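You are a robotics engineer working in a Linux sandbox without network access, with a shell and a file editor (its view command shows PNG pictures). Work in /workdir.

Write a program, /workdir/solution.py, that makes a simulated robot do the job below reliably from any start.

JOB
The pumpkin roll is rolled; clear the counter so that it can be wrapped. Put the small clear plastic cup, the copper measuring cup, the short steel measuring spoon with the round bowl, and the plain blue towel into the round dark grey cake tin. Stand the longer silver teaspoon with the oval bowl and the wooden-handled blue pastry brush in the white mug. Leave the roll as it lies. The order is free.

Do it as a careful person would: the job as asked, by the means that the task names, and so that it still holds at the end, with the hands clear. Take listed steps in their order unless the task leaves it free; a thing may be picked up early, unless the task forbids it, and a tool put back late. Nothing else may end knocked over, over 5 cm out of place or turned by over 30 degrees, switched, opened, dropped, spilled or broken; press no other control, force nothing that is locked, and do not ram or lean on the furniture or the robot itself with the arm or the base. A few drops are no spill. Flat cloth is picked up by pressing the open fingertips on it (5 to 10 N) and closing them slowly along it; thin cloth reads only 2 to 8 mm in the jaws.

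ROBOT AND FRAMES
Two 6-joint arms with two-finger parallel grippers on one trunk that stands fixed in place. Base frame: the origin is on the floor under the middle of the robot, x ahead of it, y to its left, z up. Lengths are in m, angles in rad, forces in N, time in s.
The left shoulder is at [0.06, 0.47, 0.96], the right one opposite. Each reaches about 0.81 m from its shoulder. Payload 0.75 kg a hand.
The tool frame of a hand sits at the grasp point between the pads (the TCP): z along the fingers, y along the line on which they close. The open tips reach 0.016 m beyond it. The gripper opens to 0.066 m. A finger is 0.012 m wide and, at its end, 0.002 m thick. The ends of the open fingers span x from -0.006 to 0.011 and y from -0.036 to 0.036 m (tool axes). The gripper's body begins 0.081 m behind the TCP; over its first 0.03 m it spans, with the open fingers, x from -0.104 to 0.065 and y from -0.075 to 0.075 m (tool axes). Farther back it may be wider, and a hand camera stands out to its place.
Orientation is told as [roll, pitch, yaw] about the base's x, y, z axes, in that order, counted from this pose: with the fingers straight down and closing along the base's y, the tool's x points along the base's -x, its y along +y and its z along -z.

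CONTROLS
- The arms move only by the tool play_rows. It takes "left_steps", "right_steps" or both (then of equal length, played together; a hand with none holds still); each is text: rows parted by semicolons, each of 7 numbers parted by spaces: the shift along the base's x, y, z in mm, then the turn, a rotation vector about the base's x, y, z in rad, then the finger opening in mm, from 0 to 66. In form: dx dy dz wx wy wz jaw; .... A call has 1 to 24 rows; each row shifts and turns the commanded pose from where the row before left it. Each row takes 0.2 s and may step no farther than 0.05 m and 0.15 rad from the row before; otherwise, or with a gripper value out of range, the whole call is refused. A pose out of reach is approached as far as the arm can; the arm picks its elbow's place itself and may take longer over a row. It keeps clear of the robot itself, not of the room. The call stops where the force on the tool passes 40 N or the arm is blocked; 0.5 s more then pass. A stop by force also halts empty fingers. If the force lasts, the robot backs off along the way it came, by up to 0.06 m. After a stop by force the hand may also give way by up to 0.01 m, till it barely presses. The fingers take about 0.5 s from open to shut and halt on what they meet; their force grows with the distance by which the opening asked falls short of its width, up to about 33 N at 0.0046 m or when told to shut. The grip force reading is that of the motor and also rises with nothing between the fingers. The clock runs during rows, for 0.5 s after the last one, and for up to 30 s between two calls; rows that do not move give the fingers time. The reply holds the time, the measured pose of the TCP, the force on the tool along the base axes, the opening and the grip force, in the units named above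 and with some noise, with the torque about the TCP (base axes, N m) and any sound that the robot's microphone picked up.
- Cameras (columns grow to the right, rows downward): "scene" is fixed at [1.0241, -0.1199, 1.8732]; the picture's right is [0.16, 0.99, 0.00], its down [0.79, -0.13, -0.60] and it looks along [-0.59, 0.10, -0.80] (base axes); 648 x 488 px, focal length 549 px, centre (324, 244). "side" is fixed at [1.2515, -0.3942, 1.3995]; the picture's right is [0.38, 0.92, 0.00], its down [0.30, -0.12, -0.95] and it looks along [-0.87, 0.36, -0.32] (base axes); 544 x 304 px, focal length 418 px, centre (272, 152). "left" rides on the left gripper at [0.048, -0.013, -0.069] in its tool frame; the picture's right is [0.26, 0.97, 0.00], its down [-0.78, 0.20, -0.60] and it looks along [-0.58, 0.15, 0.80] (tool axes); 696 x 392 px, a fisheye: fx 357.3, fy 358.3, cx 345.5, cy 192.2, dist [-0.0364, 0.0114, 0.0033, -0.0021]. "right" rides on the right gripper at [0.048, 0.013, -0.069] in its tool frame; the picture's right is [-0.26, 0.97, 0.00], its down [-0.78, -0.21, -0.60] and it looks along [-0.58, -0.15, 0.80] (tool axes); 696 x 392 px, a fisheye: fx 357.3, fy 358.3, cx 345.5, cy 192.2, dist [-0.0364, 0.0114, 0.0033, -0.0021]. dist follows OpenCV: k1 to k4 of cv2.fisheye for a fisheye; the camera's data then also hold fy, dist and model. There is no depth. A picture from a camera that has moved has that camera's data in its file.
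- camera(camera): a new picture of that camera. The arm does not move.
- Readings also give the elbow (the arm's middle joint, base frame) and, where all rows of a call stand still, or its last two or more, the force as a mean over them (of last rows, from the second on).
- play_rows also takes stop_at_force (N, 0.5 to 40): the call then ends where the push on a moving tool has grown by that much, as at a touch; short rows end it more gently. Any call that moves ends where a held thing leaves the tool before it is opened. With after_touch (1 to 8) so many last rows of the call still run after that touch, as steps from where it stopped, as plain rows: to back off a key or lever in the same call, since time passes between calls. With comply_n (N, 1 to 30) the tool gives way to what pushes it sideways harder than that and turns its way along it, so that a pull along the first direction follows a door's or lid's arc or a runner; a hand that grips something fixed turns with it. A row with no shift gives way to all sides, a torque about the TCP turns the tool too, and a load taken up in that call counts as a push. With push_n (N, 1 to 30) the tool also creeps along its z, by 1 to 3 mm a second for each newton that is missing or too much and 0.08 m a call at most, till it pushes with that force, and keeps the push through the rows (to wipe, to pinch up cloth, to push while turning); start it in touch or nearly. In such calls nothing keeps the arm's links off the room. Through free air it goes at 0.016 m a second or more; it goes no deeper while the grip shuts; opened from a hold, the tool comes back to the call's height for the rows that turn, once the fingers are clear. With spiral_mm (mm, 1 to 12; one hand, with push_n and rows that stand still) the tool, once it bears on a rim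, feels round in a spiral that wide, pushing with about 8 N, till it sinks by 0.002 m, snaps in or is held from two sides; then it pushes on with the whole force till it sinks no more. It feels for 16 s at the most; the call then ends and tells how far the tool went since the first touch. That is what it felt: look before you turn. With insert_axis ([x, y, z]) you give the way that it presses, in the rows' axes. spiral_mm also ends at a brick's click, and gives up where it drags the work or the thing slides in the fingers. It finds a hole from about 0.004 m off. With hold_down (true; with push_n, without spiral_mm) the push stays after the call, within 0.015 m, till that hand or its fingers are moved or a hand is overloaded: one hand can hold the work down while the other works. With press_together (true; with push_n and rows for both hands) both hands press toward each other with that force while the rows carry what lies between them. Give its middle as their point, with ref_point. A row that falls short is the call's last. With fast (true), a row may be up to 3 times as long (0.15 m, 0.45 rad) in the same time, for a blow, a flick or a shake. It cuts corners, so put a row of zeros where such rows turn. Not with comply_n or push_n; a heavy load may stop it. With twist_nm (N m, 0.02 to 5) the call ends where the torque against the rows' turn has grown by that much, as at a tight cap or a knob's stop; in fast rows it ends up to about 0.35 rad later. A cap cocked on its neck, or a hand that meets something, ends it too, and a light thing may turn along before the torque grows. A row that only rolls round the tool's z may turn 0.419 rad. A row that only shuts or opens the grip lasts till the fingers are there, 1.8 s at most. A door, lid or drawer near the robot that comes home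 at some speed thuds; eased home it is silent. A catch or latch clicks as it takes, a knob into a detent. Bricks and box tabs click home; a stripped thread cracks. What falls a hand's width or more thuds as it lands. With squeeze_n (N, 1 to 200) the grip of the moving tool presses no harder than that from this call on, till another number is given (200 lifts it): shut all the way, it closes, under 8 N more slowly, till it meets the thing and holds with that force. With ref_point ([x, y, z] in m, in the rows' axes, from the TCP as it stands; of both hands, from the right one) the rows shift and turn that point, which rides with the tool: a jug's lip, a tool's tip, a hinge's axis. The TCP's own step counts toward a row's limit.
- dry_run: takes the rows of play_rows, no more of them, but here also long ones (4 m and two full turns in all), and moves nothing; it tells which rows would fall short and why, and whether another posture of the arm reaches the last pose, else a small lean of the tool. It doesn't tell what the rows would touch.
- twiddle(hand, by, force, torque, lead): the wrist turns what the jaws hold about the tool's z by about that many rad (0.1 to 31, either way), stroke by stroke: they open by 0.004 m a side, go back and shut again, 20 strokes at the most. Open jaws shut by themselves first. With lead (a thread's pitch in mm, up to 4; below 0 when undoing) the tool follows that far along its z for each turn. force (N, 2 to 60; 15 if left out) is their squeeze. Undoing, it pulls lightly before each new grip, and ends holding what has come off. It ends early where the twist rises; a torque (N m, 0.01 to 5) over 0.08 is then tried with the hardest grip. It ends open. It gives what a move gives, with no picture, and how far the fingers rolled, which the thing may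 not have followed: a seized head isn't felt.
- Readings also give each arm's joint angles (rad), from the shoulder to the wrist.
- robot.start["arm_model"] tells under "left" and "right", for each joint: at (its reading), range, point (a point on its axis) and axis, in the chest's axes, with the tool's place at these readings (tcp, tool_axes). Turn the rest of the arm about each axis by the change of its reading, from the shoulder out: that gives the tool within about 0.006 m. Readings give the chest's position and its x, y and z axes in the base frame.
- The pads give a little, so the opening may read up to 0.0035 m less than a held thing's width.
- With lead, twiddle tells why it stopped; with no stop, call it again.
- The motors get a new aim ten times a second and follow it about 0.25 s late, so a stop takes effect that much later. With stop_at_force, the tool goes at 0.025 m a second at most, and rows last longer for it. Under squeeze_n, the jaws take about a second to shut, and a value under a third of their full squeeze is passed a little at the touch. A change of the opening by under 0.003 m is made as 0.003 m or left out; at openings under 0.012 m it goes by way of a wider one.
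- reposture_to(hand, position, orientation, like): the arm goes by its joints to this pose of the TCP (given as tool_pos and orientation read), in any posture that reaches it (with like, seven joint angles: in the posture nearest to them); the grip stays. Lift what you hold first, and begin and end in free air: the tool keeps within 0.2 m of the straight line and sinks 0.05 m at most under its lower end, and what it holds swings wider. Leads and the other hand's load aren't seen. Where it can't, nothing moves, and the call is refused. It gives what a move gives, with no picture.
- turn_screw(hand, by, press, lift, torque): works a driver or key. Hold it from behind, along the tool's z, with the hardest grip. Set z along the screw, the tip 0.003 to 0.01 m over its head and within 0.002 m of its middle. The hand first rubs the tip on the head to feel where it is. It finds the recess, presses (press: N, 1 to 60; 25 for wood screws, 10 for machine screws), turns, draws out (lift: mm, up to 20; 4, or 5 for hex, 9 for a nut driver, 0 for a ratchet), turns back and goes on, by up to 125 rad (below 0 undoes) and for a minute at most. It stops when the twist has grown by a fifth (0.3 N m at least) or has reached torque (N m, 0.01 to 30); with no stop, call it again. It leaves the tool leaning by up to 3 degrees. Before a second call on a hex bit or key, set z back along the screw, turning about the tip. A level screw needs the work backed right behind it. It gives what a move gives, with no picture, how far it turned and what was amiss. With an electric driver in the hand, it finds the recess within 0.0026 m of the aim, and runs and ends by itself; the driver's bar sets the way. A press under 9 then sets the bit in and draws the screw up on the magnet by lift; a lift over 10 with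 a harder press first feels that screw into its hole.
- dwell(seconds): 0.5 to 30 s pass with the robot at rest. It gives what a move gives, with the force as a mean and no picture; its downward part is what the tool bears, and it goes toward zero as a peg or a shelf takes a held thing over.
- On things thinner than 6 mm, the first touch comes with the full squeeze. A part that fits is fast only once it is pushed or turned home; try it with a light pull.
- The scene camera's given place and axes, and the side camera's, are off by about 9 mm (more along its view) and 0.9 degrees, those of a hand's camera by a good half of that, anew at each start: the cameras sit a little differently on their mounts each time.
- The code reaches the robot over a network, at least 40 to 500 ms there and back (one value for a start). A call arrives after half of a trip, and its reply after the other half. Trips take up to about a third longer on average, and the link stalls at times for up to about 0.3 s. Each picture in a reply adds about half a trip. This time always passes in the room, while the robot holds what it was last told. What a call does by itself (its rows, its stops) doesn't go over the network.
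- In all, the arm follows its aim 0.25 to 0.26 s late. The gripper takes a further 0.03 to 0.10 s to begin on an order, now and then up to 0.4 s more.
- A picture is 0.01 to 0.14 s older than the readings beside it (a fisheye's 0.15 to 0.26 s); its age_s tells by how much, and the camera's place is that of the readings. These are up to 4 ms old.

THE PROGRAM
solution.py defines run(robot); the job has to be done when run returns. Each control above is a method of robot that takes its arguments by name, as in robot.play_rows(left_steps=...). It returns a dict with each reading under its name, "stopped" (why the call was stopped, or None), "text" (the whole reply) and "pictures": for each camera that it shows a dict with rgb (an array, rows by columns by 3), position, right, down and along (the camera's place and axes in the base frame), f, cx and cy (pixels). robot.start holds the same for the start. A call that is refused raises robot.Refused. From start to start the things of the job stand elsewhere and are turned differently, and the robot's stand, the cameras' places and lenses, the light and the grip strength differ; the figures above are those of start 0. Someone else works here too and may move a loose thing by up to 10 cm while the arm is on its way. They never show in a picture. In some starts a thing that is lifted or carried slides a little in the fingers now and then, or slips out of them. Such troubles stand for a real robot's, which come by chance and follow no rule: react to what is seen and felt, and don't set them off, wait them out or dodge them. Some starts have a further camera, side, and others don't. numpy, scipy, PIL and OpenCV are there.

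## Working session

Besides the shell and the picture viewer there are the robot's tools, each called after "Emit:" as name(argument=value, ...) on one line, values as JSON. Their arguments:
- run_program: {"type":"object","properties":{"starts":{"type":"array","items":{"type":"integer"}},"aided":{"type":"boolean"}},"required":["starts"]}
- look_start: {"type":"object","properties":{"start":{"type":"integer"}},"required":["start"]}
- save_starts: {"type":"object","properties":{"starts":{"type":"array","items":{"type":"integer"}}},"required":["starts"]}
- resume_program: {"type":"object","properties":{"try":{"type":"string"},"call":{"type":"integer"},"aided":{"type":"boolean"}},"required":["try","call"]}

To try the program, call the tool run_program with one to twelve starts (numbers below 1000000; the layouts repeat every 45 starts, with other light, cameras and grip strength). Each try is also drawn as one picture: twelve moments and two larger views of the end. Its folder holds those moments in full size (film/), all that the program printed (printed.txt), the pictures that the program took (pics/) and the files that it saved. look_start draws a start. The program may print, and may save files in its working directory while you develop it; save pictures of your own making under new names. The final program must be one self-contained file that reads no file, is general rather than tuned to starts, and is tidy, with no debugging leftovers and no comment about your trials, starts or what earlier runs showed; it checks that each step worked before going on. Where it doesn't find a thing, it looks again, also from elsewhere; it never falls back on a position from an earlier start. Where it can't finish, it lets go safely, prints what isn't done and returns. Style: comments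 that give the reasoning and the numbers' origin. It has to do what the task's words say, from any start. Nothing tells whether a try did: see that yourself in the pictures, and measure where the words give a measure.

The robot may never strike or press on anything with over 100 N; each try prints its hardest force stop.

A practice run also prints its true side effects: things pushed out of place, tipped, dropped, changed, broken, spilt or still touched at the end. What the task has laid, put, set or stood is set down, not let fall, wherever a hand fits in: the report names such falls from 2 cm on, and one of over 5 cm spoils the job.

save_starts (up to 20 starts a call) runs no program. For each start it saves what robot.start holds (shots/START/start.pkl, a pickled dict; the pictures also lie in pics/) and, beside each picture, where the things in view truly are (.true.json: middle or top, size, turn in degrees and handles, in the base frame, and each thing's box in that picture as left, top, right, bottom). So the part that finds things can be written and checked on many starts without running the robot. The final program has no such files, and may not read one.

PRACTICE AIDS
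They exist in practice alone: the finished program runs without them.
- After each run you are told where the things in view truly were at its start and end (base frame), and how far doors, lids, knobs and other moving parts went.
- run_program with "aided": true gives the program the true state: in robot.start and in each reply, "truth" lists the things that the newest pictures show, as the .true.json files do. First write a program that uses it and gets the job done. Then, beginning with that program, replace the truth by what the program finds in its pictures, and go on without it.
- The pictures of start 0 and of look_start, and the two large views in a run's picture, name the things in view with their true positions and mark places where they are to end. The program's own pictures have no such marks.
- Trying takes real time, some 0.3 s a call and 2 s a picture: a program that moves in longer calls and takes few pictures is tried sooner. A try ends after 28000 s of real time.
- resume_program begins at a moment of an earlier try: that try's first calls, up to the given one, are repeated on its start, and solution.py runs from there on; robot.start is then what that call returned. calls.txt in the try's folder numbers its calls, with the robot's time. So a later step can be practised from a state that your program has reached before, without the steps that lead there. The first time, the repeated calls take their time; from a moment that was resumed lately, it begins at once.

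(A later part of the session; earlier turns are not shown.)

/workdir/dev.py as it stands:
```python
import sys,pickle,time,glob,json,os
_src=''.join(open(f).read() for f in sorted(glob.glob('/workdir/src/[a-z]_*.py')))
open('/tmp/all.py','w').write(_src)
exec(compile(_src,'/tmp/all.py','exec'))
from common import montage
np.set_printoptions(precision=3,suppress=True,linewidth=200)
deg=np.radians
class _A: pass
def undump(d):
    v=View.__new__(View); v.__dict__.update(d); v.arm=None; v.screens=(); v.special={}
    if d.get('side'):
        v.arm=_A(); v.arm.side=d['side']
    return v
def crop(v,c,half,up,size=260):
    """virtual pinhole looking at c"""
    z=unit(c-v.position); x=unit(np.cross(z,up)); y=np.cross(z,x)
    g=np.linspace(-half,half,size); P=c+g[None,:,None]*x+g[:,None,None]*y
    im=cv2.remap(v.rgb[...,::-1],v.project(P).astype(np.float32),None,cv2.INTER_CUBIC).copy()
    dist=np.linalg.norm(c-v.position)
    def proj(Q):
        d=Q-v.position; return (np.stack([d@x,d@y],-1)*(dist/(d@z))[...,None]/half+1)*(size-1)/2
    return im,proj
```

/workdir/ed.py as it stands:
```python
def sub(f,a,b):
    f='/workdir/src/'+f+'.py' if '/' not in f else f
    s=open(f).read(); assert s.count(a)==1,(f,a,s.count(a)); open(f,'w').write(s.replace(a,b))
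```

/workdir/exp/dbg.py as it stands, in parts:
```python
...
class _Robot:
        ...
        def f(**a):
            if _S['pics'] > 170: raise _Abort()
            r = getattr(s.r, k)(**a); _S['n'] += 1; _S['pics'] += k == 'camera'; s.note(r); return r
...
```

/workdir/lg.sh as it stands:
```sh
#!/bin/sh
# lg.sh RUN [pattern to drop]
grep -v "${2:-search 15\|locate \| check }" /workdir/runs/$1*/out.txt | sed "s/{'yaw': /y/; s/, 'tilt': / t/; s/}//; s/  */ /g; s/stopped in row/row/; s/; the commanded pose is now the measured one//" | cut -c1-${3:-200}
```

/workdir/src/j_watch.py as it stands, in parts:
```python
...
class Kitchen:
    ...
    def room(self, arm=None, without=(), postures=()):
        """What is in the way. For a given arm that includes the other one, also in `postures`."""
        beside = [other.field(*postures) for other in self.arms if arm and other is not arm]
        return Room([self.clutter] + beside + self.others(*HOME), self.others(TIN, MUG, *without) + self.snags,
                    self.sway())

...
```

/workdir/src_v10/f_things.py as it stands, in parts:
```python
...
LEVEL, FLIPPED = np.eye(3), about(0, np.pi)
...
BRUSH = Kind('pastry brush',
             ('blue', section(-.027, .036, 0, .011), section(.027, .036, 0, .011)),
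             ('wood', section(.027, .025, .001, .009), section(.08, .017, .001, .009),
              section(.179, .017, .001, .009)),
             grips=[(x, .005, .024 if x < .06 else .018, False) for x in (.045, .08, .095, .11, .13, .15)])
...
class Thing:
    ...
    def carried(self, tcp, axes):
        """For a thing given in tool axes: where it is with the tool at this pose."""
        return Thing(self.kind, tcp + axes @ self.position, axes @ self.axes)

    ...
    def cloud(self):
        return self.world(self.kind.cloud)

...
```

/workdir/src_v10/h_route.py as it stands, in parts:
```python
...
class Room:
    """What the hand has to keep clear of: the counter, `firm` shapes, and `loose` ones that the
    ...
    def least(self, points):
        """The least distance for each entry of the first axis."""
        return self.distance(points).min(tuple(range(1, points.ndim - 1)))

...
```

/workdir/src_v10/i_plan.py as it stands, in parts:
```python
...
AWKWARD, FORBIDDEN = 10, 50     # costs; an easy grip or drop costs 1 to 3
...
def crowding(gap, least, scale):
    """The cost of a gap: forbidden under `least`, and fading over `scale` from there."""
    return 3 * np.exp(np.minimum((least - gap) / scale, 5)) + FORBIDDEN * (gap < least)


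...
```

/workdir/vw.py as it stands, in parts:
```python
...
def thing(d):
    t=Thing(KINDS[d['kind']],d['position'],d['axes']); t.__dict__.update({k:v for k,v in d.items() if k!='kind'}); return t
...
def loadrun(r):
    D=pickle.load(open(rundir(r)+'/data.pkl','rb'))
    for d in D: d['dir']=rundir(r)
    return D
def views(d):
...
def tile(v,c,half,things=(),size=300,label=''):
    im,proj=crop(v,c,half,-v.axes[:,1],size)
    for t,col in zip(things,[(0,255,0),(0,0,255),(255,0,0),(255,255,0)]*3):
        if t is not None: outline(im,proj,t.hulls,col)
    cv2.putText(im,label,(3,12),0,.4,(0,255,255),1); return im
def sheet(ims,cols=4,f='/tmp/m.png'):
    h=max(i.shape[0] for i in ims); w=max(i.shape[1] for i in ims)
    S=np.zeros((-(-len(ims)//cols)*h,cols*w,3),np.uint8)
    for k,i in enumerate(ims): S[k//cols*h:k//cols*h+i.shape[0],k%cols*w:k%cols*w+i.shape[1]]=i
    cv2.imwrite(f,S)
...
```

```bash
cd /workdir; grep -h "refit standing\|CRASH\|EMPTY [tp]" runs/041_*/out.txt | cut -c1-120; cat > /tmp/a.py <<'E'
import sys; sys.path.insert(0,'/workdir')
from vw import *
ims=[]
for r in sorted(glob.glob('runs/041*')):
    D=loadrun(r[5:])
    for d in [d for d in D if d['tag']=='mug'][:1]:
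        m=thing(d['things']['mug']); f=thing(d['fit'])
        for v in views(d)[:2]:
            ims.append(tile(v,m.middle+(0,0,.04),.075,[f],size=250,label='%s %.2f'%(r[9:],f.score)))
sheet(ims,6)
E
python /tmp/a.py
```

```text
[ 57  131s]   refit standing teaspoon [ 642.2 -130.6  938.8] sc 0.05 seen 0.41 [ 645.5 -143.8  979.2] TRUE@57 [456. 112.
[ 67  161s]   refit standing pastry brush [ 656.2 -142.2  943.5] sc 0.00 seen 0.28 [ 665.4 -149.4  998.6] TRUE@67 [480. 
[ 58  129s]   refit standing teaspoon [ 596.2 -183.1  939. ] sc 0.06 seen 0.46 [ 584.4 -178.6  979.7] TRUE@58 [350. -70.
[ 65  141s]   refit standing pastry brush [ 573.8 -233.2  943.4] sc 0.00 seen 0.49 [ 582.5 -239.7  998.6] TRUE@65 [ 380.
[ 57  157s]   refit standing teaspoon [ 569.7 -191.5  939.7] sc 0.00 seen 0.57 [ 563.  -191.6  981.8] TRUE@57 [352.  56.
[ 66  190s]   refit standing pastry brush [ 566.3 -186.1  943.5] sc 0.06 seen 0.50 [ 569.2 -195.5  998.9] TRUE@66 [397. 
[ 57  131s]   refit standing teaspoon [562.7 -58.7 937.8] sc 0.09 seen 0.37 [544.8 -56.4 976.4] TRUE@57 [346. 169. 917.]
[ 66  164s]   refit standing pastry brush [552.5 -35.5 940.8] sc 0.06 seen 0.46 [561.7 -59.2 991. ] TRUE@66 [380.  60. 9
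[ 57  141s]   refit standing teaspoon [ 513.  -162.7  939.8] sc 0.06 seen 0.64 [ 510.2 -167.   982.1] TRUE@57 [400.  30.
[ 65  162s]   refit standing pastry brush [ 533.4 -163.3  943.8] sc 0.00 seen 0.33 [ 534.6 -169.   999.8] TRUE@65 [441. 
[ 57  147s]   refit standing teaspoon [ 658.7 -203.5  938. ] sc 0.13 seen 1.32 [ 642.5 -196.9  976.8] TRUE@57 [400. -20.
[ 67  183s]   refit standing pastry brush [ 655.9 -239.2  942.6] sc -0.00 seen 0.50 [ 672.2 -234.   996.2] TRUE@67 [430.
[ 57  128s]   refit standing teaspoon [557.3 -31.1 937.9] sc 0.11 seen 0.48 [541.5 -38.8 976.7] TRUE@57 [400. 130. 917.]
[ 66  160s]   refit standing pastry brush [542.1 -39.2 942.7] sc 0.04 seen 0.35 [548.4 -54.1 996.5] TRUE@66 [430.  60. 9
[ 57  135s]   refit standing teaspoon [ 648.7 -191.5  938. ] sc 0.12 seen 1.18 [ 632.5 -184.9  976.8] TRUE@57 [397.  71.
[ 67  171s]   refit standing pastry brush [ 617.1 -218.3  942.2] sc 0.05 seen 0.52 [ 615.2 -199.3  995.1] TRUE@67 [430. 
```

View /tmp/m.png

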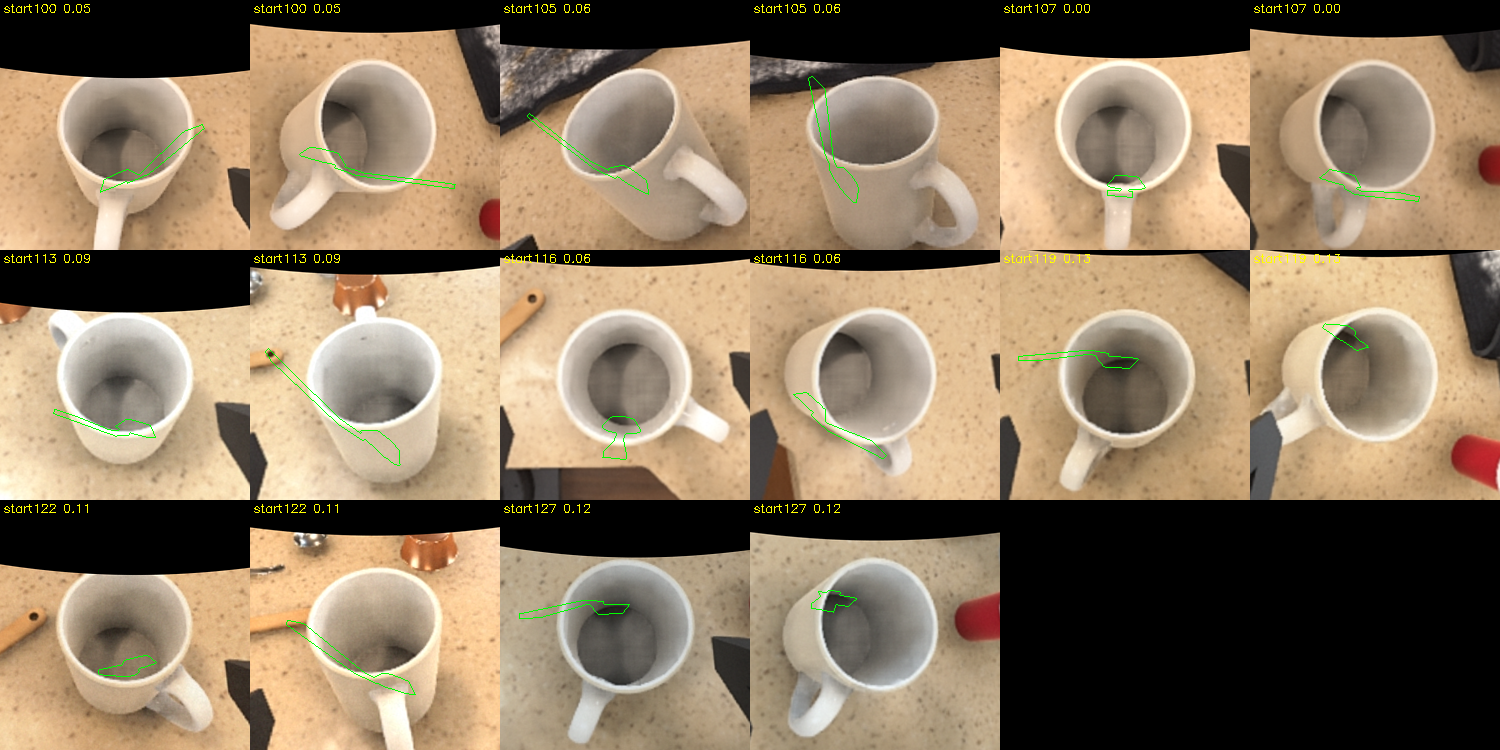

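```bash
cd /workdir; python - <<'E'
from ed import sub
sub('j_watch','thing.score > 0.16 and thing.seen > 0.5','thing.score > 0.16 and thing.seen > 0.4')
E
./build.sh final; python lint.py | grep -v "unused local"; awk 'length>118{print FILENAME": "FNR": "length}' src/*.py; cat src/b_kin.py src/d_hand.py; cat build.sh
```

```text
2315 solution.py
longest line 121
src/f_things.py: 111: 121
src/i_plan.py: 380: 119

# ---------------------------------------------------------------- kinematics

# Links and joint ranges, as robot.start["arm_model"] tells them.
UPPER_ARM, FOREARM, HAND = 0.3059, 0.300, 0.1997
CRANK = 0.1963                  # the elbow lies this far off the upper arm's zero direction
SHOULDER = {'left': np.array([0.06, 0.47, 0.96]), 'right': np.array([0.06, -0.47, 0.96])}
MIRROR = {'left': np.array([-1.0, 1, 1, -1, 1, -1]), 'right': np.ones(6)}
# Inside the true ranges by 0.1 rad; the elbow and the wrist also stay 0.3 rad from straight,
# where the arm's own solver could switch to another posture.
LOW = np.array([-2.0, -1.7, CRANK + 0.3, -2.2, 0.3, -2.95])
HIGH = np.array([2.0, 1.12, 3.0, 2.2, 2.1, 2.95])


def forward(q):
    """Elbow, wrist and TCP from the shoulder, and the tool's axes, for arrays of joint angles."""
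    waist = about(2, q[..., 0])
    forearm = waist @ about(1, q[..., 1] + q[..., 2])
    axes = forearm @ about(2, q[..., 3]) @ about(1, q[..., 4]) @ about(2, q[..., 5])
    elbow = UPPER_ARM * (waist @ about(1, q[..., 1] + CRANK))[..., 2]
    wrist = elbow + FOREARM * forearm[..., 2]
    return elbow, wrist, wrist + HAND * axes[..., 2], axes


def backward(tcp, axes):
    """Elbow-up joint angles for TCPs given from the shoulder; out of reach the elbow is straight."""
    x, y, z = np.moveaxis(tcp - HAND * axes[..., 2], -1, 0)
    cosine = (x * x + y * y + z * z - UPPER_ARM ** 2 - FOREARM ** 2) / (2 * UPPER_ARM * FOREARM)
    bend = np.arccos(np.clip(cosine, -1, 1))
    waist = np.arctan2(y, x)
    lean = (np.arctan2(np.hypot(x, y), z)
            - np.arctan2(FOREARM * np.sin(bend), UPPER_ARM + FOREARM * np.cos(bend)))
    m = inverse(about(2, waist) @ about(1, lean + bend)) @ axes
    return np.stack([waist, lean - CRANK, bend + CRANK, np.arctan2(m[..., 1, 2], m[..., 0, 2]),
                     np.arccos(np.clip(m[..., 2, 2], -1, 1)),
                     np.arctan2(m[..., 2, 1], -m[..., 2, 0])], -1)


def slack(q):
    """How far the tightest joint is from its limit; negative where the pose is out of reach."""
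    return np.minimum(q - LOW, HIGH - q).min(-1)


class Kinematics:
    """Where an arm truly is. `errors` holds what the calibration finds: six joint offsets,
    shift and turn of the arm's base, shift and turn of the camera on the hand."""

    # Expected sizes: the task names 2 to 6 degrees at the hand (mostly the light wrist joints)
    # and about 5 mm and half a degree for the camera's mount.
    SPREAD = np.array([.012, .008, .008, .035, .035, .035] + [.002] * 3 + [.007] * 3
                      + [.004] * 3 + [.006] * 3)

    def __init__(self, side):
        self.side = side
        self.errors = np.zeros(18)

    def joints(self, reply):
        return np.array(reply[self.side + '_joint angles'])[[0, 1, 3, 4, 5, 6]] * MIRROR[self.side]

    def nominal(self, q):
        """The tool's pose as the robot itself reckons it."""
        _, _, tcp, axes = forward(q)
        return SHOULDER[self.side] + tcp, axes

    def chain(self, q, errors=None):
        """True elbow, wrist, TCP and tool axes at these joint readings."""
        e = self.errors if errors is None else errors
        base, turn = SHOULDER[self.side] + e[6:9], rot(e[9:12])
        *points, axes = forward(q + e[:6])
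        return *(base + point @ turn.T for point in points), turn @ axes

    def pose(self, q):
        return self.chain(q)[2:]

    def solve(self, tcp, axes):
        """Joint readings at which the tool truly has this pose."""
        e = self.errors
        turn = rot(e[9:12])
        return backward((tcp - SHOULDER[self.side] - e[6:9]) @ turn, turn.T @ axes) - e[:6]


# ---------------------------------------------------------------- the hand's shape

OPEN = 0.066


def box(x, y, z, spacing):
    """Points on the faces of a box."""
    axes = [np.linspace(a, b, int(np.ceil((b - a) / spacing)) + 1) for a, b in (x, y, z)]
    points = np.stack(combinations(*axes), -1)
    return points[((points == points.min(0)) | (points == points.max(0))).any(1)]


# Sections through a finger, measured in pictures of the hand: z, the two edges in x, and the
# inner and outer face in y from the pad.
FINGER = np.array([[.016, -.003, .008, 0, .002], [-.02, -.018, .018, .002, .017],
                   [-.043, -.027, .027, .004, .025], [-.072, -.021, .021, .007, .029]])


def finger_points(opening, heights=(.016, .01, .003, -.005, -.013, -.022, -.032, -.043, -.057)):
    """Points along the edges of both fingers, in tool axes, for one opening or an array of them."""
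    z = np.array(heights)
    x0, x1, y0, y1 = (np.interp(-z, -FINGER[:, 0], column) for column in FINGER.T[1:])
    one = np.array([(x, y, z) for x in (x0, (x0 + x1) / 2, x1) for y in (y0, y1)])
    one = one.transpose(2, 0, 1).reshape(-1, 3) + np.multiply.outer(opening, [(0, 0.5, 0)])
    return np.concatenate([one, one * (1, -1, 1)], -2)


def palm_parts(side):
    """The finger rail, the camera, the housing opposite it, its bracket and the motor, in tool
    axes. The points lie close enough that a thin rim cannot slip in between them."""
    y = -.014 if side == 'left' else .014
    camera = [(x, y + dy, z) for x, z in ((.04, -.08), (.055, -.072), (.063, -.081), (.052, -.092), (.03, -.095))
              for dy in (-.008, .008)]
    return [box((-.022, .022), (-.076, .076), (-.107, -.072), .015), np.array(camera),
            box((-.107, -.055), (-.024, .024), (-.14, -.1), .014),
            box((-.045, .024), (-.02, .02), (-.134, -.112), .014),
            box((-.03, .03), (-.03, .03), (-.2, -.14), .02)]
#!/bin/sh
cd /workdir; if [ "$1" = final ]; then cat src/[a-z]_*.py > solution.py; else cat src/[a-z]_*.py exp/dbg.py > solution.py; fi
python -m py_compile solution.py && (python -m pyflakes solution.py 2>/dev/null; wc -l solution.py)
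```

```bash
cd /workdir; python - <<'E'
from ed import sub
sub('f_things','''                rests=(LEVEL, FLIPPED), grips=[(x, .008, .005 if x < .06 else .007, False) for x in (.04, .08, .09, .1)])''','''                rests=(LEVEL, FLIPPED),
                grips=[(x, .008, .005 if x < .06 else .007, False) for x in (.04, .08, .09, .1)])''')
sub('i_plan','''    for points in thing.cloud[:30] + along, carried(BRUSH.cloud[:30], options.position, options.axes)[:, None] + along:
        options.cost += crowding(Room(room.firm).least(points), 0.006, 0.01)
        options.cost += 4 * np.exp(-Room(room.loose).least(points) / 0.008)''','''    for cloud in thing.cloud[:30], carried(BRUSH.cloud[:30], options.position, options.axes)[:, None]:
        options.cost += crowding(Room(room.firm).least(cloud + along), 0.006, 0.01)
        options.cost += 4 * np.exp(-Room(room.loose).least(cloud + along) / 0.008)''')
sub('i_plan','''planning


AWKWARD''','''planning

AWKWARD''')
E
./build.sh
```

```text
2402 solution.py
```

Emit:
run_program(starts=[127,128,129,135,136,137,138], aided=true)

```text
start 127: the program ran to its end; ended at 881 s after 417 calls; force stops 0; side effects: none; picture: runs/042_start127/film.png
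truly, at the start (base frame, m): small clear cup middle [0.595, 0.067, 0.936], turned 132.0 degrees; cake tin middle [0.505, 0.25, 0.947], turned 90.0 degrees; copper measuring cup middle [0.618, 0.029, 0.925], turned 78.0 degrees; steel measuring spoon middle [0.5, 0.084, 0.917], turned 90.0 degrees; plain tea towel middle [0.519, 0.46, 0.912], its own corners [[0.621, 0.379, 0.91], [0.622, 0.385, 0.912], [0.614, 0.383, 0.914], [0.612, 0.381, 0.916]], 26% lying open; teaspoon middle [0.397, 0.071, 0.917], turned -142.0 degrees; mug middle [0.619, -0.214, 0.957], turned -167.0 degrees; pastry brush middle [0.43, -0.04, 0.916], turned 180.0 degrees; dial middle [0.56, -0.36, 0.958], turned to 0.0 degrees (shut 0.0, open 355.0); kitchen timer middle [0.56, -0.36, 0.927], turned 100.0 degrees; stand mixer speed dial middle [0.625, -0.717, 1.198], turned to 0.0 degrees (shut 0.0, open 120.0); kitchen scale middle [0.64, -0.51, 0.919], turned 90.0 degrees
truly, at the end (base frame, m): small clear cup middle [0.569, 0.22, 0.938], turned 164.0 degrees; cake tin middle [0.505, 0.25, 0.947], turned 90.0 degrees; copper measuring cup middle [0.513, 0.298, 0.929], turned -157.0 degrees; steel measuring spoon middle [0.503, 0.215, 0.917], turned -92.0 degrees; plain tea towel middle [0.503, 0.241, 0.937], its own corners [[0.524, 0.16, 0.916], [0.525, 0.172, 0.915], [0.562, 0.18, 0.915], [0.561, 0.179, 0.918]], 15% lying open; teaspoon middle [0.648, -0.235, 0.984], turned 83.0 degrees; mug middle [0.619, -0.214, 0.957], turned -167.0 degrees; pastry brush middle [0.665, -0.219, 1.007], turned 161.0 degrees; dial middle [0.56, -0.36, 0.958], turned to 0.0 degrees (shut 0.0, open 355.0); kitchen timer middle [0.56, -0.36, 0.927], turned 100.0 degrees; pumpkin roll middle [0.53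, 0.631, 0.945]; right sink cover middle [0.62, 0.553, 0.903], turned 90.0 degrees; kitchen scale middle [0.64, -0.51, 0.919], turned 90.0 degrees; left sink cover middle [0.62, 0.257, 0.903], turned 90.0 degrees
truly, parts that move: dial turns from 0 (shut) to 355 (open) degrees: 0 at the start, 0 to 0 on the way, 0 at the end; stand mixer speed dial turns from 0 (shut) to 120 (open) degrees: 0 at the start, 0 to 0 on the way, 0 at the end; kitchen scale tare button slides from 0 (shut) to 2 (open) mm: -0 at the start, -0 to -0 on the way, -0 at the end; tap lever turns from 0 (shut) to 55 (open) degrees: 0 at the start, 0 to 0 on the way, 0 at the end
the left arm stopped: stopped in row 5 (left hand): the held thing left the tool; the commanded pose is now the measured one
the fingers missed the measuring spoon
the measuring spoon slides in the fingers
the right arm stopped: stopped in row 4 (right hand): the held thing left the tool; the commanded pose is now the measured one
The counter is cleared.

start 128: the program ran to its end; ended at 793 s after 358 calls; force stops 0; side effects: none; picture: runs/042_start128/film.png
truly, at the start (base frame, m): small clear cup middle [0.545, 0.067, 0.936], turned 132.0 degrees; cake tin middle [0.455, 0.25, 0.947], turned 90.0 degrees; copper measuring cup middle [0.568, 0.029, 0.925], turned 78.0 degrees; steel measuring spoon middle [0.45, 0.084, 0.917], turned 90.0 degrees; plain tea towel middle [0.469, 0.46, 0.912], its own corners [[0.571, 0.379, 0.91], [0.572, 0.385, 0.912], [0.564, 0.383, 0.914], [0.562, 0.381, 0.916]], 26% lying open; teaspoon middle [0.35, 0.03, 0.917], turned -180.0 degrees; mug middle [0.535, -0.211, 0.957], turned 118.0 degrees; pastry brush middle [0.38, -0.04, 0.916],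 turned 180.0 degrees; dial middle [0.51, -0.36, 0.958], turned to 0.0 degrees (shut 0.0, open 355.0); kitchen timer middle [0.51, -0.36, 0.927], turned 100.0 degrees; stand mixer speed dial middle [0.575, -0.717, 1.198], turned to 0.0 degrees (shut 0.0, open 120.0); kitchen scale middle [0.59, -0.51, 0.919], turned 90.0 degrees; kitchen scale tare button middle [0.676, -0.455, 0.929], slid to -0.0 (shut 0.0, open 0.002); left sink cover middle [0.57, 0.257, 0.903], turned 90.0 degrees
truly, at the end (base frame, m): small clear cup middle [0.498, 0.204, 0.936], turned -172.0 degrees; cake tin middle [0.455, 0.25, 0.947], turned 90.0 degrees; copper measuring cup middle [0.478, 0.29, 0.929], turned 168.0 degrees; steel measuring spoon middle [0.427, 0.245, 0.917], turned 2.0 degrees; plain tea towel middle [0.464, 0.249, 0.946], its own corners [[0.425, 0.295, 0.915], [0.425, 0.29, 0.918], [0.42, 0.289, 0.916], [0.4, 0.281, 0.916]], 13% lying open; teaspoon middle [0.562, -0.21, 0.983], turned -133.0 degrees; mug middle [0.535, -0.211, 0.957], turned 118.0 degrees; pastry brush middle [0.561, -0.204, 1.013], turned -133.0 degrees; dial middle [0.51, -0.36, 0.958], turned to 0.0 degrees (shut 0.0, open 355.0); kitchen timer middle [0.51, -0.36, 0.927], turned 100.0 degrees; pumpkin roll middle [0.48, 0.631, 0.945]; kitchen scale middle [0.59, -0.51, 0.919], turned 90.0 degrees; right sink cover middle [0.57, 0.553, 0.903], turned 90.0 degrees; left sink cover middle [0.57, 0.257, 0.903], turned 90.0 degrees; pill vial cap middle [0.7, -0.3, 0.984], turned 90.0 degrees
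truly, parts that move: dial turns from 0 (shut) to 355 (open) degrees: 0 at the start, 0 to 0 on the way, 0 at the end; stand mixer speed dial turns from 0 (shut) to 120 (open) degrees: 0 at the start, 0 to 0 on the way, 0 at the end; kitchen scale tare button slides from 0 (shut) to 2 (open) mm: -0 at the start, -0 to -0 on the way, -0 at the end
the left arm stopped: stopped in row 4 (left hand): the held thing left the tool; the commanded pose is now the measured one
the right arm stopped: stopped in row 6 (right hand): the held thing left the tool; the commanded pose is now the measured one
The counter is cleared.

start 129: the program ran to its end; ended at 749 s after 344 calls; force stops 0; side effects: none; picture: runs/042_start129/film.png
truly, at the start (base frame, m): small clear cup middle [0.545, 0.067, 0.936], turned 132.0 degrees; cake tin middle [0.455, 0.25, 0.947], turned 90.0 degrees; copper measuring cup middle [0.568, 0.029, 0.925], turned 78.0 degrees; steel measuring spoon middle [0.45, 0.084, 0.917], turned 90.0 degrees; plain tea towel middle [0.469, 0.46, 0.912], its own corners [[0.571, 0.379, 0.91], [0.572, 0.385, 0.912], [0.564, 0.383, 0.914], [0.562, 0.381, 0.916]], 26% lying open; teaspoon middle [0.348, 0.08, 0.917], turned -31.0 degrees; mug middle [0.551, -0.2, 0.957], turned -27.0 degrees; pastry brush middle [0.38, -0.04, 0.916], turned 180.0 degrees; dial middle [0.51, -0.36, 0.958], turned to 0.0 degrees (shut 0.0, open 355.0); pumpkin roll middle [0.48, 0.631, 0.945]; kitchen timer middle [0.51, -0.36, 0.927], turned 100.0 degrees; stand mixer speed dial middle [0.575, -0.717, 1.198], turned to 0.0 degrees (shut 0.0, open 120.0); kitchen scale middle [0.59, -0.51, 0.919], turned 90.0 degrees; right sink cover middle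 [0.57, 0.553, 0.903], turned 90.0 degrees; steel handled bowl middle [0.428, 0.8, 0.984], turned -110.0 degrees; left sink cover middle [0.57, 0.257, 0.903], turned 90.0 degrees
truly, at the end (base frame, m): small clear cup middle [0.505, 0.21, 0.94], turned 83.0 degrees; cake tin middle [0.455, 0.25, 0.947], turned 90.0 degrees; copper measuring cup middle [0.452, 0.297, 0.929], turned 179.0 degrees; steel measuring spoon middle [0.413, 0.233, 0.917], turned 92.0 degrees; plain tea towel middle [0.452, 0.244, 0.939], its own corners [[0.461, 0.156, 0.915], [0.465, 0.165, 0.915], [0.515, 0.258, 0.914], [0.532, 0.255, 0.916]], 12% lying open; teaspoon middle [0.558, -0.178, 0.984], turned -139.0 degrees; mug middle [0.551, -0.2, 0.957], turned -27.0 degrees; pastry brush middle [0.566, -0.189, 1.008], turned -174.0 degrees; dial middle [0.51, -0.36, 0.958], turned to 0.0 degrees (shut 0.0, open 355.0); kitchen timer middle [0.51, -0.36, 0.927], turned 100.0 degrees; pumpkin roll middle [0.48, 0.631, 0.945]; right sink cover middle [0.57, 0.553, 0.903], turned 90.0 degrees; kitchen scale middle [0.59, -0.51, 0.919], turned 90.0 degrees; left sink cover middle [0.57, 0.257, 0.903], turned 90.0 degrees
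truly, parts that move: dial turns from 0 (shut) to 355 (open) degrees: 0 at the start, 0 to 0 on the way, 0 at the end; stand mixer speed dial turns from 0 (shut) to 120 (open) degrees: 0 at the start, 0 to 0 on the way, 0 at the end; kitchen scale tare button slides from 0 (shut) to 2 (open) mm: -0 at the start, -0 to -0 on the way, -0 at the end; oven dial turns from 0 (shut) to 240 (open) degrees: -0 at the start, -0 to -0 on the way, -0 at the end
no longer in its place: copper cup
the copper cup slides in the fingers
The counter is cleared.

start 135: the program ran to its end; ended at 650 s after 309 calls; force stops 0; side effects: none; picture: runs/042_start135/film.png
truly, at the start (base frame, m): small clear cup middle [0.595, 0.117, 0.936], turned 132.0 degrees; cake tin middle [0.505, 0.3, 0.947], turned 90.0 degrees; copper measuring cup middle [0.618, 0.079, 0.925], turned 78.0 degrees; steel measuring spoon middle [0.5, 0.134, 0.917], turned 90.0 degrees; plain tea towel middle [0.519, 0.51, 0.912], its own corners [[0.621, 0.429, 0.91], [0.622, 0.435, 0.912], [0.614, 0.433, 0.914], [0.612, 0.431, 0.916]], 26% lying open; teaspoon middle [0.4, 0.08, 0.917], turned -180.0 degrees; mug middle [0.61, -0.032, 0.957], turned -171.0 degrees; pastry brush middle [0.43, 0.01, 0.916], turned 180.0 degrees; dial middle [0.56, -0.31, 0.958], turned to 0.0 degrees (shut 0.0, open 355.0); kitchen timer middle [0.56, -0.31, 0.927], turned 100.0 degrees; stand mixer speed dial middle [0.625, -0.667, 1.198], turned to 0.0 degrees (shut 0.0, open 120.0); kitchen scale middle [0.64, -0.46, 0.919], turned 90.0 degrees
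truly, at the end (base frame, m): small clear cup middle [0.574, 0.264, 0.933], turned -164.0 degrees; cake tin middle [0.505, 0.3, 0.947], turned 90.0 degrees; copper measuring cup middle [0.482, 0.257, 0.929], turned -7.0 degrees; steel measuring spoon middle [0.526, 0.323, 0.917], turned -118.0 degrees; plain tea towel middle [0.504, 0.308, 0.937], its own corners [[0.587, 0.31, 0.915], [0.58, 0.317, 0.914], [0.538, 0.341, 0.933], [0.545, 0.361, 0.934]], 10% lying open; teaspoon middle [0.644, -0.024, 0.979], turned 173.0 degrees; mug middle [0.61, -0.032, 0.957], turned -171.0 degrees; pastry brush middle [0.611, -0.059, 1.018], turned 58.0 degrees; dial middle [0.56, -0.31, 0.958], turned to 0.0 degrees (shut 0.0, open 355.0); kitchen timer middle [0.56, -0.31, 0.927], turned 100.0 degrees; pumpkin roll middle [0.53, 0.681, 0.945]; stand mixer speed dial middle [0.625, -0.667, 1.198], turned to 0.0 degrees (shut 0.0, open 120.0); kitchen scale middle [0.64, -0.46, 0.919], turned 90.0 degrees; left sink cover middle [0.62, 0.307, 0.903], turned 90.0 degrees
truly, parts that move: dial turns from 0 (shut) to 355 (open) degrees: 0 at the start, 0 to 0 on the way, 0 at the end; stand mixer speed dial turns from 0 (shut) to 120 (open) degrees: 0 at the start, 0 to 0 on the way, 0 at the end; kitchen scale tare button slides from 0 (shut) to 2 (open) mm: -0 at the start, -0 to -0 on the way, -0 at the end; tap lever turns from 0 (shut) to 55 (open) degrees: 0 at the start, 0 to 0 on the way, 0 at the end
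The counter is cleared.

start 136: the program ran to its end; ended at 639 s after 342 calls; force stops 0; side effects: none; picture: runs/042_start136/film.png
truly, at the start (base frame, m): small clear cup middle [0.595, 0.117, 0.936], turned 132.0 degrees; cake tin middle [0.505, 0.3, 0.947], turned 90.0 degrees; copper measuring cup middle [0.618, 0.079, 0.925], turned 78.0 degrees; steel measuring spoon middle [0.5, 0.134, 0.917], turned 90.0 degrees; plain tea towel middle [0.519, 0.51, 0.912], its own corners [[0.621, 0.429, 0.91], [0.622, 0.435, 0.912], [0.614, 0.433, 0.914], [0.612, 0.431, 0.916]], 26% lying open; teaspoon middle [0.4, 0.08, 0.917], turned -180.0 degrees; mug middle [0.612, -0.159, 0.957], turned 15.0 degrees; pastry brush middle [0.43, 0.01, 0.916], turned 180.0 degrees; dial middle [0.56, -0.31, 0.958], turned to 0.0 degrees (shut 0.0, open 355.0); kitchen timer middle [0.56, -0.31, 0.927], turned 100.0 degrees; stand mixer speed dial middle [0.625, -0.667, 1.198], turned to 0.0 degrees (shut 0.0, open 120.0); kitchen scale middle [0.64, -0.46, 0.919], turned 90.0 degrees; left sink cover middle [0.62, 0.307, 0.903], turned 90.0 degrees
truly, at the end (base frame, m): small clear cup middle [0.577, 0.272, 0.939], turned 178.0 degrees; cake tin middle [0.505, 0.3, 0.947], turned 90.0 degrees; copper measuring cup middle [0.483, 0.251, 0.929], turned 2.0 degrees; steel measuring spoon middle [0.536, 0.331, 0.921], turned 39.0 degrees; plain tea towel middle [0.513, 0.292, 0.942], its own corners [[0.454, 0.269, 0.933], [0.455, 0.27, 0.935], [0.456, 0.273, 0.934], [0.451, 0.263, 0.942]], 9% lying open; teaspoon middle [0.608, -0.139, 0.985], turned -96.0 degrees; mug middle [0.612, -0.159, 0.957], turned 15.0 degrees; pastry brush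 middle [0.569, -0.186, 1.017], turned 43.0 degrees; dial middle [0.56, -0.31, 0.958], turned to 0.0 degrees (shut 0.0, open 355.0); kitchen timer middle [0.56, -0.31, 0.927], turned 100.0 degrees; pumpkin roll middle [0.53, 0.681, 0.945]; stand mixer speed dial middle [0.625, -0.667, 1.198], turned to 0.0 degrees (shut 0.0, open 120.0); left sink cover middle [0.62, 0.307, 0.903], turned 90.0 degrees; kitchen scale middle [0.64, -0.46, 0.919], turned 90.0 degrees
truly, parts that move: dial turns from 0 (shut) to 355 (open) degrees: 0 at the start, 0 to 0 on the way, 0 at the end; stand mixer speed dial turns from 0 (shut) to 120 (open) degrees: 0 at the start, 0 to 0 on the way, 0 at the end; kitchen scale tare button slides from 0 (shut) to 2 (open) mm: -0 at the start, -0 to -0 on the way, -0 at the end; tap lever turns from 0 (shut) to 55 (open) degrees: 0 at the start, 0 to 0 on the way, 0 at the end
no longer in its place: copper cup
The counter is cleared.

start 137: the program ran to its end; ended at 762 s after 349 calls; force stops 0; side effects: none; picture: runs/042_start137/film.png
truly, at the start (base frame, m): small clear cup middle [0.645, 0.117, 0.936], turned 132.0 degrees; cake tin middle [0.555, 0.3, 0.947], turned 90.0 degrees; copper measuring cup middle [0.668, 0.079, 0.925], turned 78.0 degrees; steel measuring spoon middle [0.55, 0.134, 0.917], turned 90.0 degrees; plain tea towel middle [0.569, 0.51, 0.912], its own corners [[0.671, 0.429, 0.91], [0.672, 0.435, 0.912], [0.664, 0.433, 0.914], [0.662, 0.431, 0.916]], 26% lying open; teaspoon middle [0.45, 0.08, 0.917], turned -180.0 degrees; mug middle [0.636, -0.091, 0.957], turned -65.0 degrees; pastry brush middle [0.48, 0.01, 0.916], turned 180.0 degrees; dial middle [0.61, -0.31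, 0.958], turned to 0.0 degrees (shut 0.0, open 355.0); kitchen timer middle [0.61, -0.31, 0.927], turned 100.0 degrees
truly, at the end (base frame, m): small clear cup middle [0.549, 0.246, 0.931], turned 26.0 degrees; cake tin middle [0.555, 0.3, 0.947], turned 90.0 degrees; copper measuring cup middle [0.568, 0.347, 0.929], turned -167.0 degrees; steel measuring spoon middle [0.523, 0.319, 0.917], turned 106.0 degrees; plain tea towel middle [0.563, 0.289, 0.936], its own corners [[0.617, 0.244, 0.914], [0.62, 0.254, 0.914], [0.647, 0.277, 0.914], [0.646, 0.273, 0.917]], 11% lying open; teaspoon middle [0.617, -0.098, 0.982], turned 52.0 degrees; mug middle [0.636, -0.091, 0.957], turned -65.0 degrees; pastry brush middle [0.614, -0.098, 1.014], turned 49.0 degrees; dial middle [0.61, -0.31, 0.958], turned to 0.0 degrees (shut 0.0, open 355.0); kitchen timer middle [0.61, -0.31, 0.927], turned 100.0 degrees; pumpkin roll middle [0.58, 0.681, 0.945]
truly, parts that move: dial turns from 0 (shut) to 355 (open) degrees: 0 at the start, 0 to 0 on the way, 0 at the end; kitchen scale tare button slides from 0 (shut) to 2 (open) mm: -0 at the start, -0 to -0 on the way, -0 at the end; tap lever turns from 0 (shut) to 55 (open) degrees: 0 at the start, 0 to 0 on the way, 0 at the end
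the measuring spoon is not seen in the cake tin
the left arm stopped: stopped in row 15 (left hand): the held thing left the tool; the commanded pose is now the measured one
The counter is cleared.

start 138: the program ran to its end; ended at 862 s after 344 calls; force stops 0; side effects: none; picture: runs/042_start138/film.png
truly, at the start (base frame, m): small clear cup middle [0.545, 0.117, 0.936], turned 132.0 degrees; cake tin middle [0.455, 0.3, 0.947], turned 90.0 degrees; copper measuring cup middle [0.568, 0.079, 0.925], turned 78.0 degrees; steel measuring spoon middle [0.45, 0.134, 0.917], turned 90.0 degrees; plain tea towel middle [0.469, 0.51, 0.912], its own corners [[0.571, 0.429, 0.91], [0.572, 0.435, 0.912], [0.564, 0.433, 0.914], [0.562, 0.431, 0.916]], 26% lying open; teaspoon middle [0.359, 0.113, 0.917], turned -112.0 degrees; mug middle [0.572, -0.135, 0.957], turned -143.0 degrees; pastry brush middle [0.38, 0.01, 0.916], turned 180.0 degrees; dial middle [0.51, -0.31, 0.958], turned to 0.0 degrees (shut 0.0, open 355.0); stand mixer speed dial middle [0.575, -0.667, 1.198], turned to 0.0 degrees (shut 0.0, open 120.0); kitchen timer middle [0.51, -0.31, 0.927], turned 100.0 degrees; kitchen scale middle [0.59, -0.46, 0.919], turned 90.0 degrees; stand mixer head middle [0.649, -0.74, 1.196], turned to -0.0 degrees (shut 0.0, open 50.0); kitchen scale tare button middle [0.676, -0.405, 0.929], slid to -0.0 (shut 0.0, open 0.002)
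truly, at the end (base frame, m): small clear cup middle [0.527, 0.295, 0.933], turned -155.0 degrees; cake tin middle [0.455, 0.3, 0.947], turned 90.0 degrees; copper measuring cup middle [0.419, 0.264, 0.929], turned -16.0 degrees; steel measuring spoon middle [0.467, 0.327, 0.917], turned -105.0 degrees; plain tea towel middle [0.453, 0.291, 0.935], its own corners [[0.435, 0.362, 0.916], [0.432, 0.353, 0.915], [0.405, 0.349, 0.916], [0.4, 0.345, 0.918]], 10% lying open; teaspoon middle [0.615, -0.12, 0.985], turned 166.0 degrees; mug middle [0.572, -0.135, 0.957], turned -143.0 degrees; pastry brush middle [0.553, -0.117, 1.018], turned -8.0 degrees; dial middle [0.51, -0.31, 0.958], turned to 0.0 degrees (shut 0.0, open 355.0); kitchen timer middle [0.51, -0.31, 0.927], turned 100.0 degrees; kitchen scale middle [0.59, -0.46, 0.919], turned 90.0 degrees; pumpkin roll middle [0.48, 0.681, 0.945]; left sink cover middle [0.57, 0.307, 0.903], turned 90.0 degrees; right sink cover middle [0.57, 0.603, 0.903], turned 90.0 degrees; kitchen scale tare button middle [0.676, -0.405, 0.929], slid to -0.0 (shut 0.0, open 0.002)
truly, parts that move: dial turns from 0 (shut) to 355 (open) degrees: 0 at the start, 0 to 0 on the way, 0 at the end; stand mixer speed dial turns from 0 (shut) to 120 (open) degrees: 0 at the start, 0 to 0 on the way, 0 at the end; stand mixer head turns from 0 (shut) to 50 (open) degrees: -0 at the start, -0 to -0 on the way, -0 at the end; kitchen scale tare button slides from 0 (shut) to 2 (open) mm: -0 at the start, -0 to -0 on the way, -0 at the end; tap lever turns from 0 (shut) to 55 (open) degrees: 0 at the start, 0 to 0 on the way, 0 at the end
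no longer in its place: measuring spoon
The counter is cleared.
```

```bash
cd /workdir; grep -l CRASH runs/042*/out.txt; ./lg.sh 042_start127 'search \| check \|locate \|reach miss' 170 | sed -n 1,110p
```

```text
[ 50 95s] calibrate True 15 9s
[ 50 95s] towel (array([516.7, 459.8, 910. ]), 308.32) [0.519, 0.46, 0.912]
[ 50 95s] === stow clear cup
[ 57 137s] direct 6.1 ('left', 'tilt 32 roll 6 cost 4.8 open 66', 'x 0.000', 'drop', 'tilt 30 roll 6 cost 1.4 open 65') 1s
[ 65 154s] shut opening 47.5 grip 7.2
[ 68 160s] lifted opening 47.1
[ 68 160s] drop tilt 30 roll 6 cost 1.3 open 65 [548.8 218.2 942.6] lean 10 end 1
[ 74 170s] let go at opening 47.1
[ 81 179s] === stow copper cup
[ 88 192s] direct 8.6 ('left', 'tilt 44 roll -4 cost 5.5 open 66', 'x 0.000', 'drop', 'tilt 28 roll -3 cost 3.1 open 66') 1s
[ 97 210s] shut opening 54.6 grip 6.6
[100 215s] lifted opening 53.2
[100 215s] drop tilt 35 roll -3 cost 2.8 open 66 [515.6 298.6 941.1] lean 84 end 1
[106 229s] let go at opening 53.2
[113 237s] === stow measuring spoon
[120 248s] direct 3.7 ('left', 'tilt 17 roll 0 cost 1.2 open 55', 'x 0.000', 'drop', 'tilt 16 roll 0 cost 2.5 open 48') 1s
[128 266s] shut opening 32.5 grip 33.1
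[131 271s] STOPPED row 5 (left hand): the held thing left the tool time: 271.2 left_tool_pos: [0.4956, 0.0634, 0.9866] left_orientation: [0.038, -0.321, -1.154] left_forc
[131 271s] PRINT the left arm stopped: row 5 (left hand): the held thing left the tool
[131 271s] let go at opening 4.5
[132 272s] === stow measuring spoon
[142 289s] direct 3.5 ('left', 'tilt 10 roll 0 cost 0.7 open 55', 'x 0.000', 'drop', 'tilt 9 roll 0 cost 2.8 open 48') 2s
[150 305s] shut opening 7.8 grip 33.2
[152 309s] PRINT the fingers missed the measuring spoon
[152 309s] let go at opening 56.4
[153 310s] === stow measuring spoon
[160 320s] direct 3.9 ('left', 'tilt 17 roll 0 cost 1.2 open 55', 'x 0.000', 'drop', 'tilt 13 roll 0 cost 2.7 open 48') 3s
[168 337s] shut opening 33.1 grip 33.1
[172 343s] PRINT the measuring spoon slides in the fingers
[172 343s] let go at opening 56.4
[173 344s] === stow measuring spoon
[180 354s] direct 3.5 ('left', 'tilt 13 roll 0 cost 1.5 open 28', 'x 0.050', 'drop', 'tilt 13 roll 0 cost 2.0 open 20') 2s
[188 371s] shut opening 10.3 grip 33.0
[191 376s] lifted opening 10.3
[191 376s] drop tilt 13 roll 0 cost 1.9 open 20 [499.2 191.8 932.6] lean 89 end 1
[198 390s] let go at opening 10.2
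[205 399s] === stow teaspoon
[212 411s] direct inf None 1s
[214 421s] relay 5.0 ('left', 'tilt 8 roll 0 cost 1.0 open 27', 'teaspoon [500.6 41. 914.5] yaw -176 rest 0') 13s
[222 446s] shut opening 6.7 grip 32.9
[225 450s] lifted opening 6.7
[230 464s] let go at opening 1.3
[232 468s] === stow teaspoon
[239 478s] direct 2.3 ('right', 'tilt 35 roll 0 cost 0.8 open 27', 'x 0.090', 'drop', 'tilt 50 roll 4 cost 1.5 open 31') 1s
[250 504s] shut opening 6.9 grip 32.3
[253 509s] lifted opening 1.2
[253 509s] drop tilt 50 roll 5 cost 1.3 open 31 [ 646.9 -215.7 1038. ] lean 6 end 1
[259 523s] drop tilt 50 roll 5 cost 1.3 open 31 [ 646.9 -215.7 1038. ] lean 6 end 1
[263 528s] in hand teaspoon [ 665.2 -200.3 1050.1] sc 0.30 seen 0.78 shift [-15.6 0. 11.4] turn [ 0. -6.9 -0. ] TRUE@263 [ 665. -207. 1091.] y-42.0 t93 0s
[263 528s] drop tilt 45 roll 7 cost 1.9 open 31 [ 638.6 -220.6 1035.4] lean 7 end 1
[267 533s] in hand teaspoon [ 649.5 -205.4 1046.3] sc 0.20 seen 0.92 shift [ 0. 0. -0.] turn [0. 0. 0.] TRUE@267 [ 652. -212. 1088.] y-124.0 t93 0s
[271 540s] let go at opening 1.2
[277 547s] standing teaspoon [ 640.8 -218.3 938.3] sc 0.22 seen 0.53 [ 639.5 -234.6 977.6] TRUE@277 [ 645. -235. 983.] y76.0 t75 1s
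[277 547s] === stow pastry brush
[286 568s] direct inf None 2s
[288 576s] relay 21.8 ('right', 'tilt 40 roll 0 cost 1.1 open 38', 'pastry brush [ 535.8 -210.3 915.5] yaw 85 rest 0') 26s
[296 613s] shut opening 16.5 grip 33.0
[299 618s] lifted opening 16.5
[300 620s] STOPPED row 4 (right hand): the held thing left the tool time: 620.5 left_tool_pos: [0.3001, 0.4243, 1.1718] left_orientation: [0.023, -0.029, 0.009] left_forc
[300 620s] PRINT the right arm stopped: row 4 (right hand): the held thing left the tool
[300 620s] let go at opening 27.4
[301 622s] let go at opening 0.0
[302 623s] === stow pastry brush
[313 644s] direct inf None 1s
[315 651s] relay 13.8 ('right', 'tilt 35 roll 0 cost 0.6 open 38', 'pastry brush [ 522.5 -183.3 915.5] yaw 121 rest 0') 20s
[323 684s] shut opening 15.4 grip 32.8
[326 689s] lifted opening 15.4
[331 700s] let go at opening 15.3
[333 704s] === stow pastry brush
[340 715s] direct 9.1 ('right', 'tilt 6 roll 1 cost 1.9 open 38', 'x 0.080', 'drop', 'tilt 84 roll 0 cost 7.2 open 41') 2s
[349 734s] shut opening 16.9 grip 33.6
[352 739s] lifted opening 16.9
[352 739s] drop tilt 85 roll -2 cost 7.2 open 41 [ 622.4 -214.1 1027.1] lean 10 end 1
[359 758s] drop tilt 86 roll -4 cost 7.2 open 41 [ 620.5 -218.7 1026.8] lean 11 end 1
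[363 763s] in hand pastry brush [ 620.9 -211. 1050.8] sc 0.40 seen 0.80 shift [ 0. -0. 0.] turn [0. 0. 0.] TRUE@363 [ 635. -220. 1122.] y133.0 t80 1s
[367 771s] let go at opening 16.9
[373 778s] standing pastry brush [ 631.3 -218. 940.9] sc 0.31 seen 0.50 [ 657.1 -223.4 990.7] TRUE@373 [ 665. -219. 1007.] y161.0 t58 3s
[373 778s] === audit
[385 814s] === towel
[391 828s] towel (array([512.2, 455.3, 910. ]), 298.52) [0.519, 0.46, 0.912]
[391 828s] take the towel left tilt 0 roll 0 cost 0.1 open 66 [512.1 455.3 936. ]
[396 836s] towel lies True
[402 854s] lower the towel into the tin left tilt 16 roll -7 cost 0.6 open 35 [500.8 246.8 965.4]
[409 866s] let go at opening 4.6
[416 877s] towel (array([478.1, 234.7, 985. ]), 82.72) [0.503, 0.241, 0.937]
[417 881s] PRINT The counter is cleared.
[417 881s] done cpu 184
```

View /workdir/runs/042_start137/film.png

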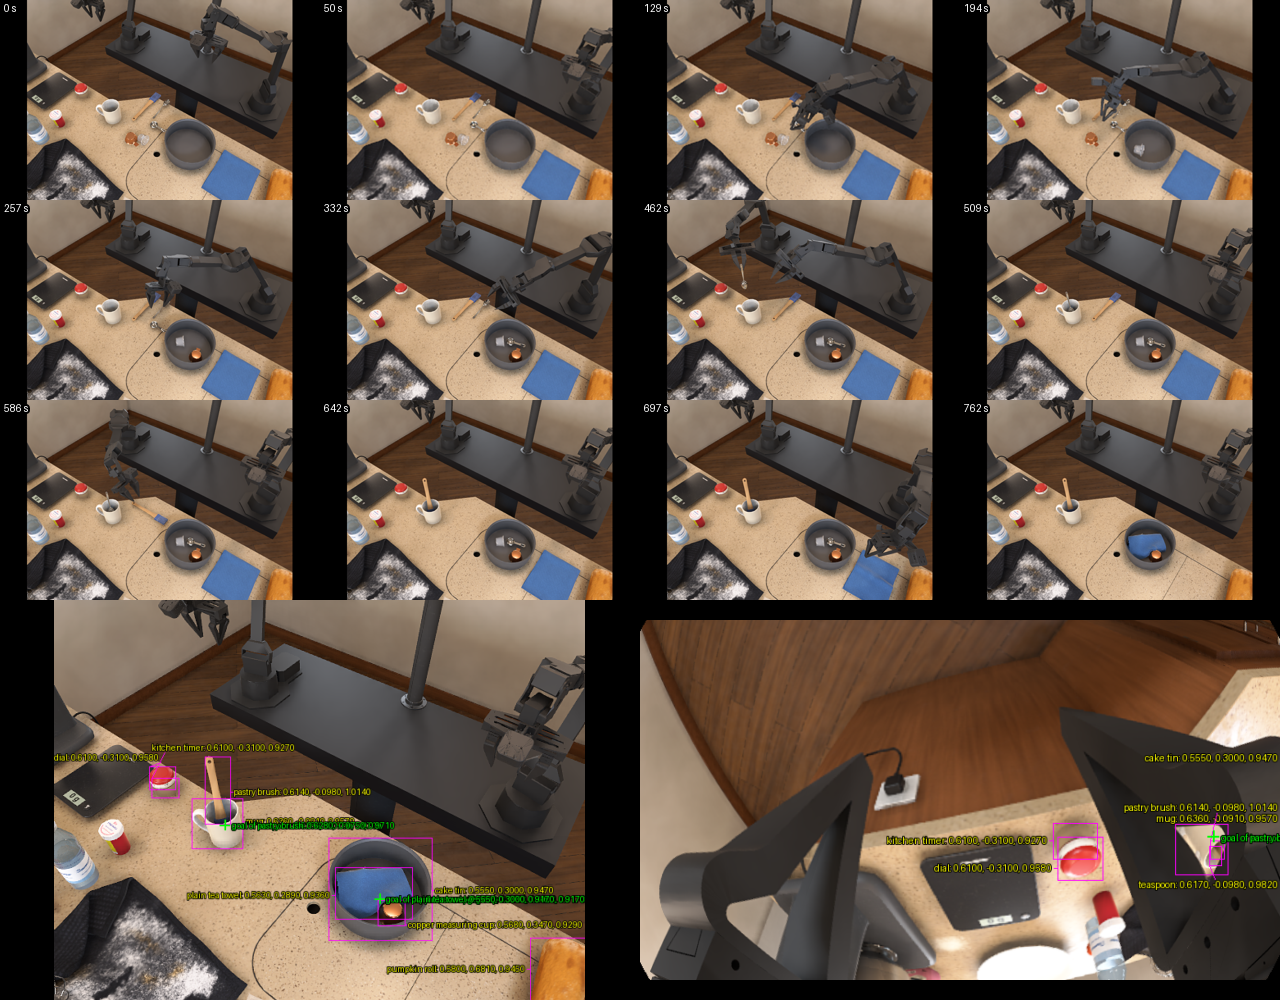

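```bash
cd /workdir; grep -ho "\(shut\|lifted\|let go at\) opening -\?[0-2]\.[0-9]\b" runs/0[2-4]*/out.txt | sort | uniq -c; grep -h -B3 -A2 "\(lifted\|let go at\) opening \(0\.[2-9]\|1\.[0-1]\)\b" runs/0[2-4]*/out.txt | cut -c1-170 | head -40
```

```text
     10 let go at opening 0.0
      1 let go at opening 1.2
      2 let go at opening 1.3
      1 let go at opening 1.5
      1 lifted opening 1.2
     11 shut opening 0.0
      1 shut opening 1.8
```

```bash
cd /workdir; python - <<'E'
from ed import sub
sub('e_arm','''        """Empty fingers shut to 0; the towel reads 2 mm or more."""
        return bool(self.held) and self.opening > 0.001 and''','''        """Empty fingers shut to 0; the thinnest load, the teaspoon's handle on edge, reads 1.2 mm."""
        return bool(self.held) and self.opening > 0.0006 and''')
E
./build.sh
```

```text
2402 solution.py
```

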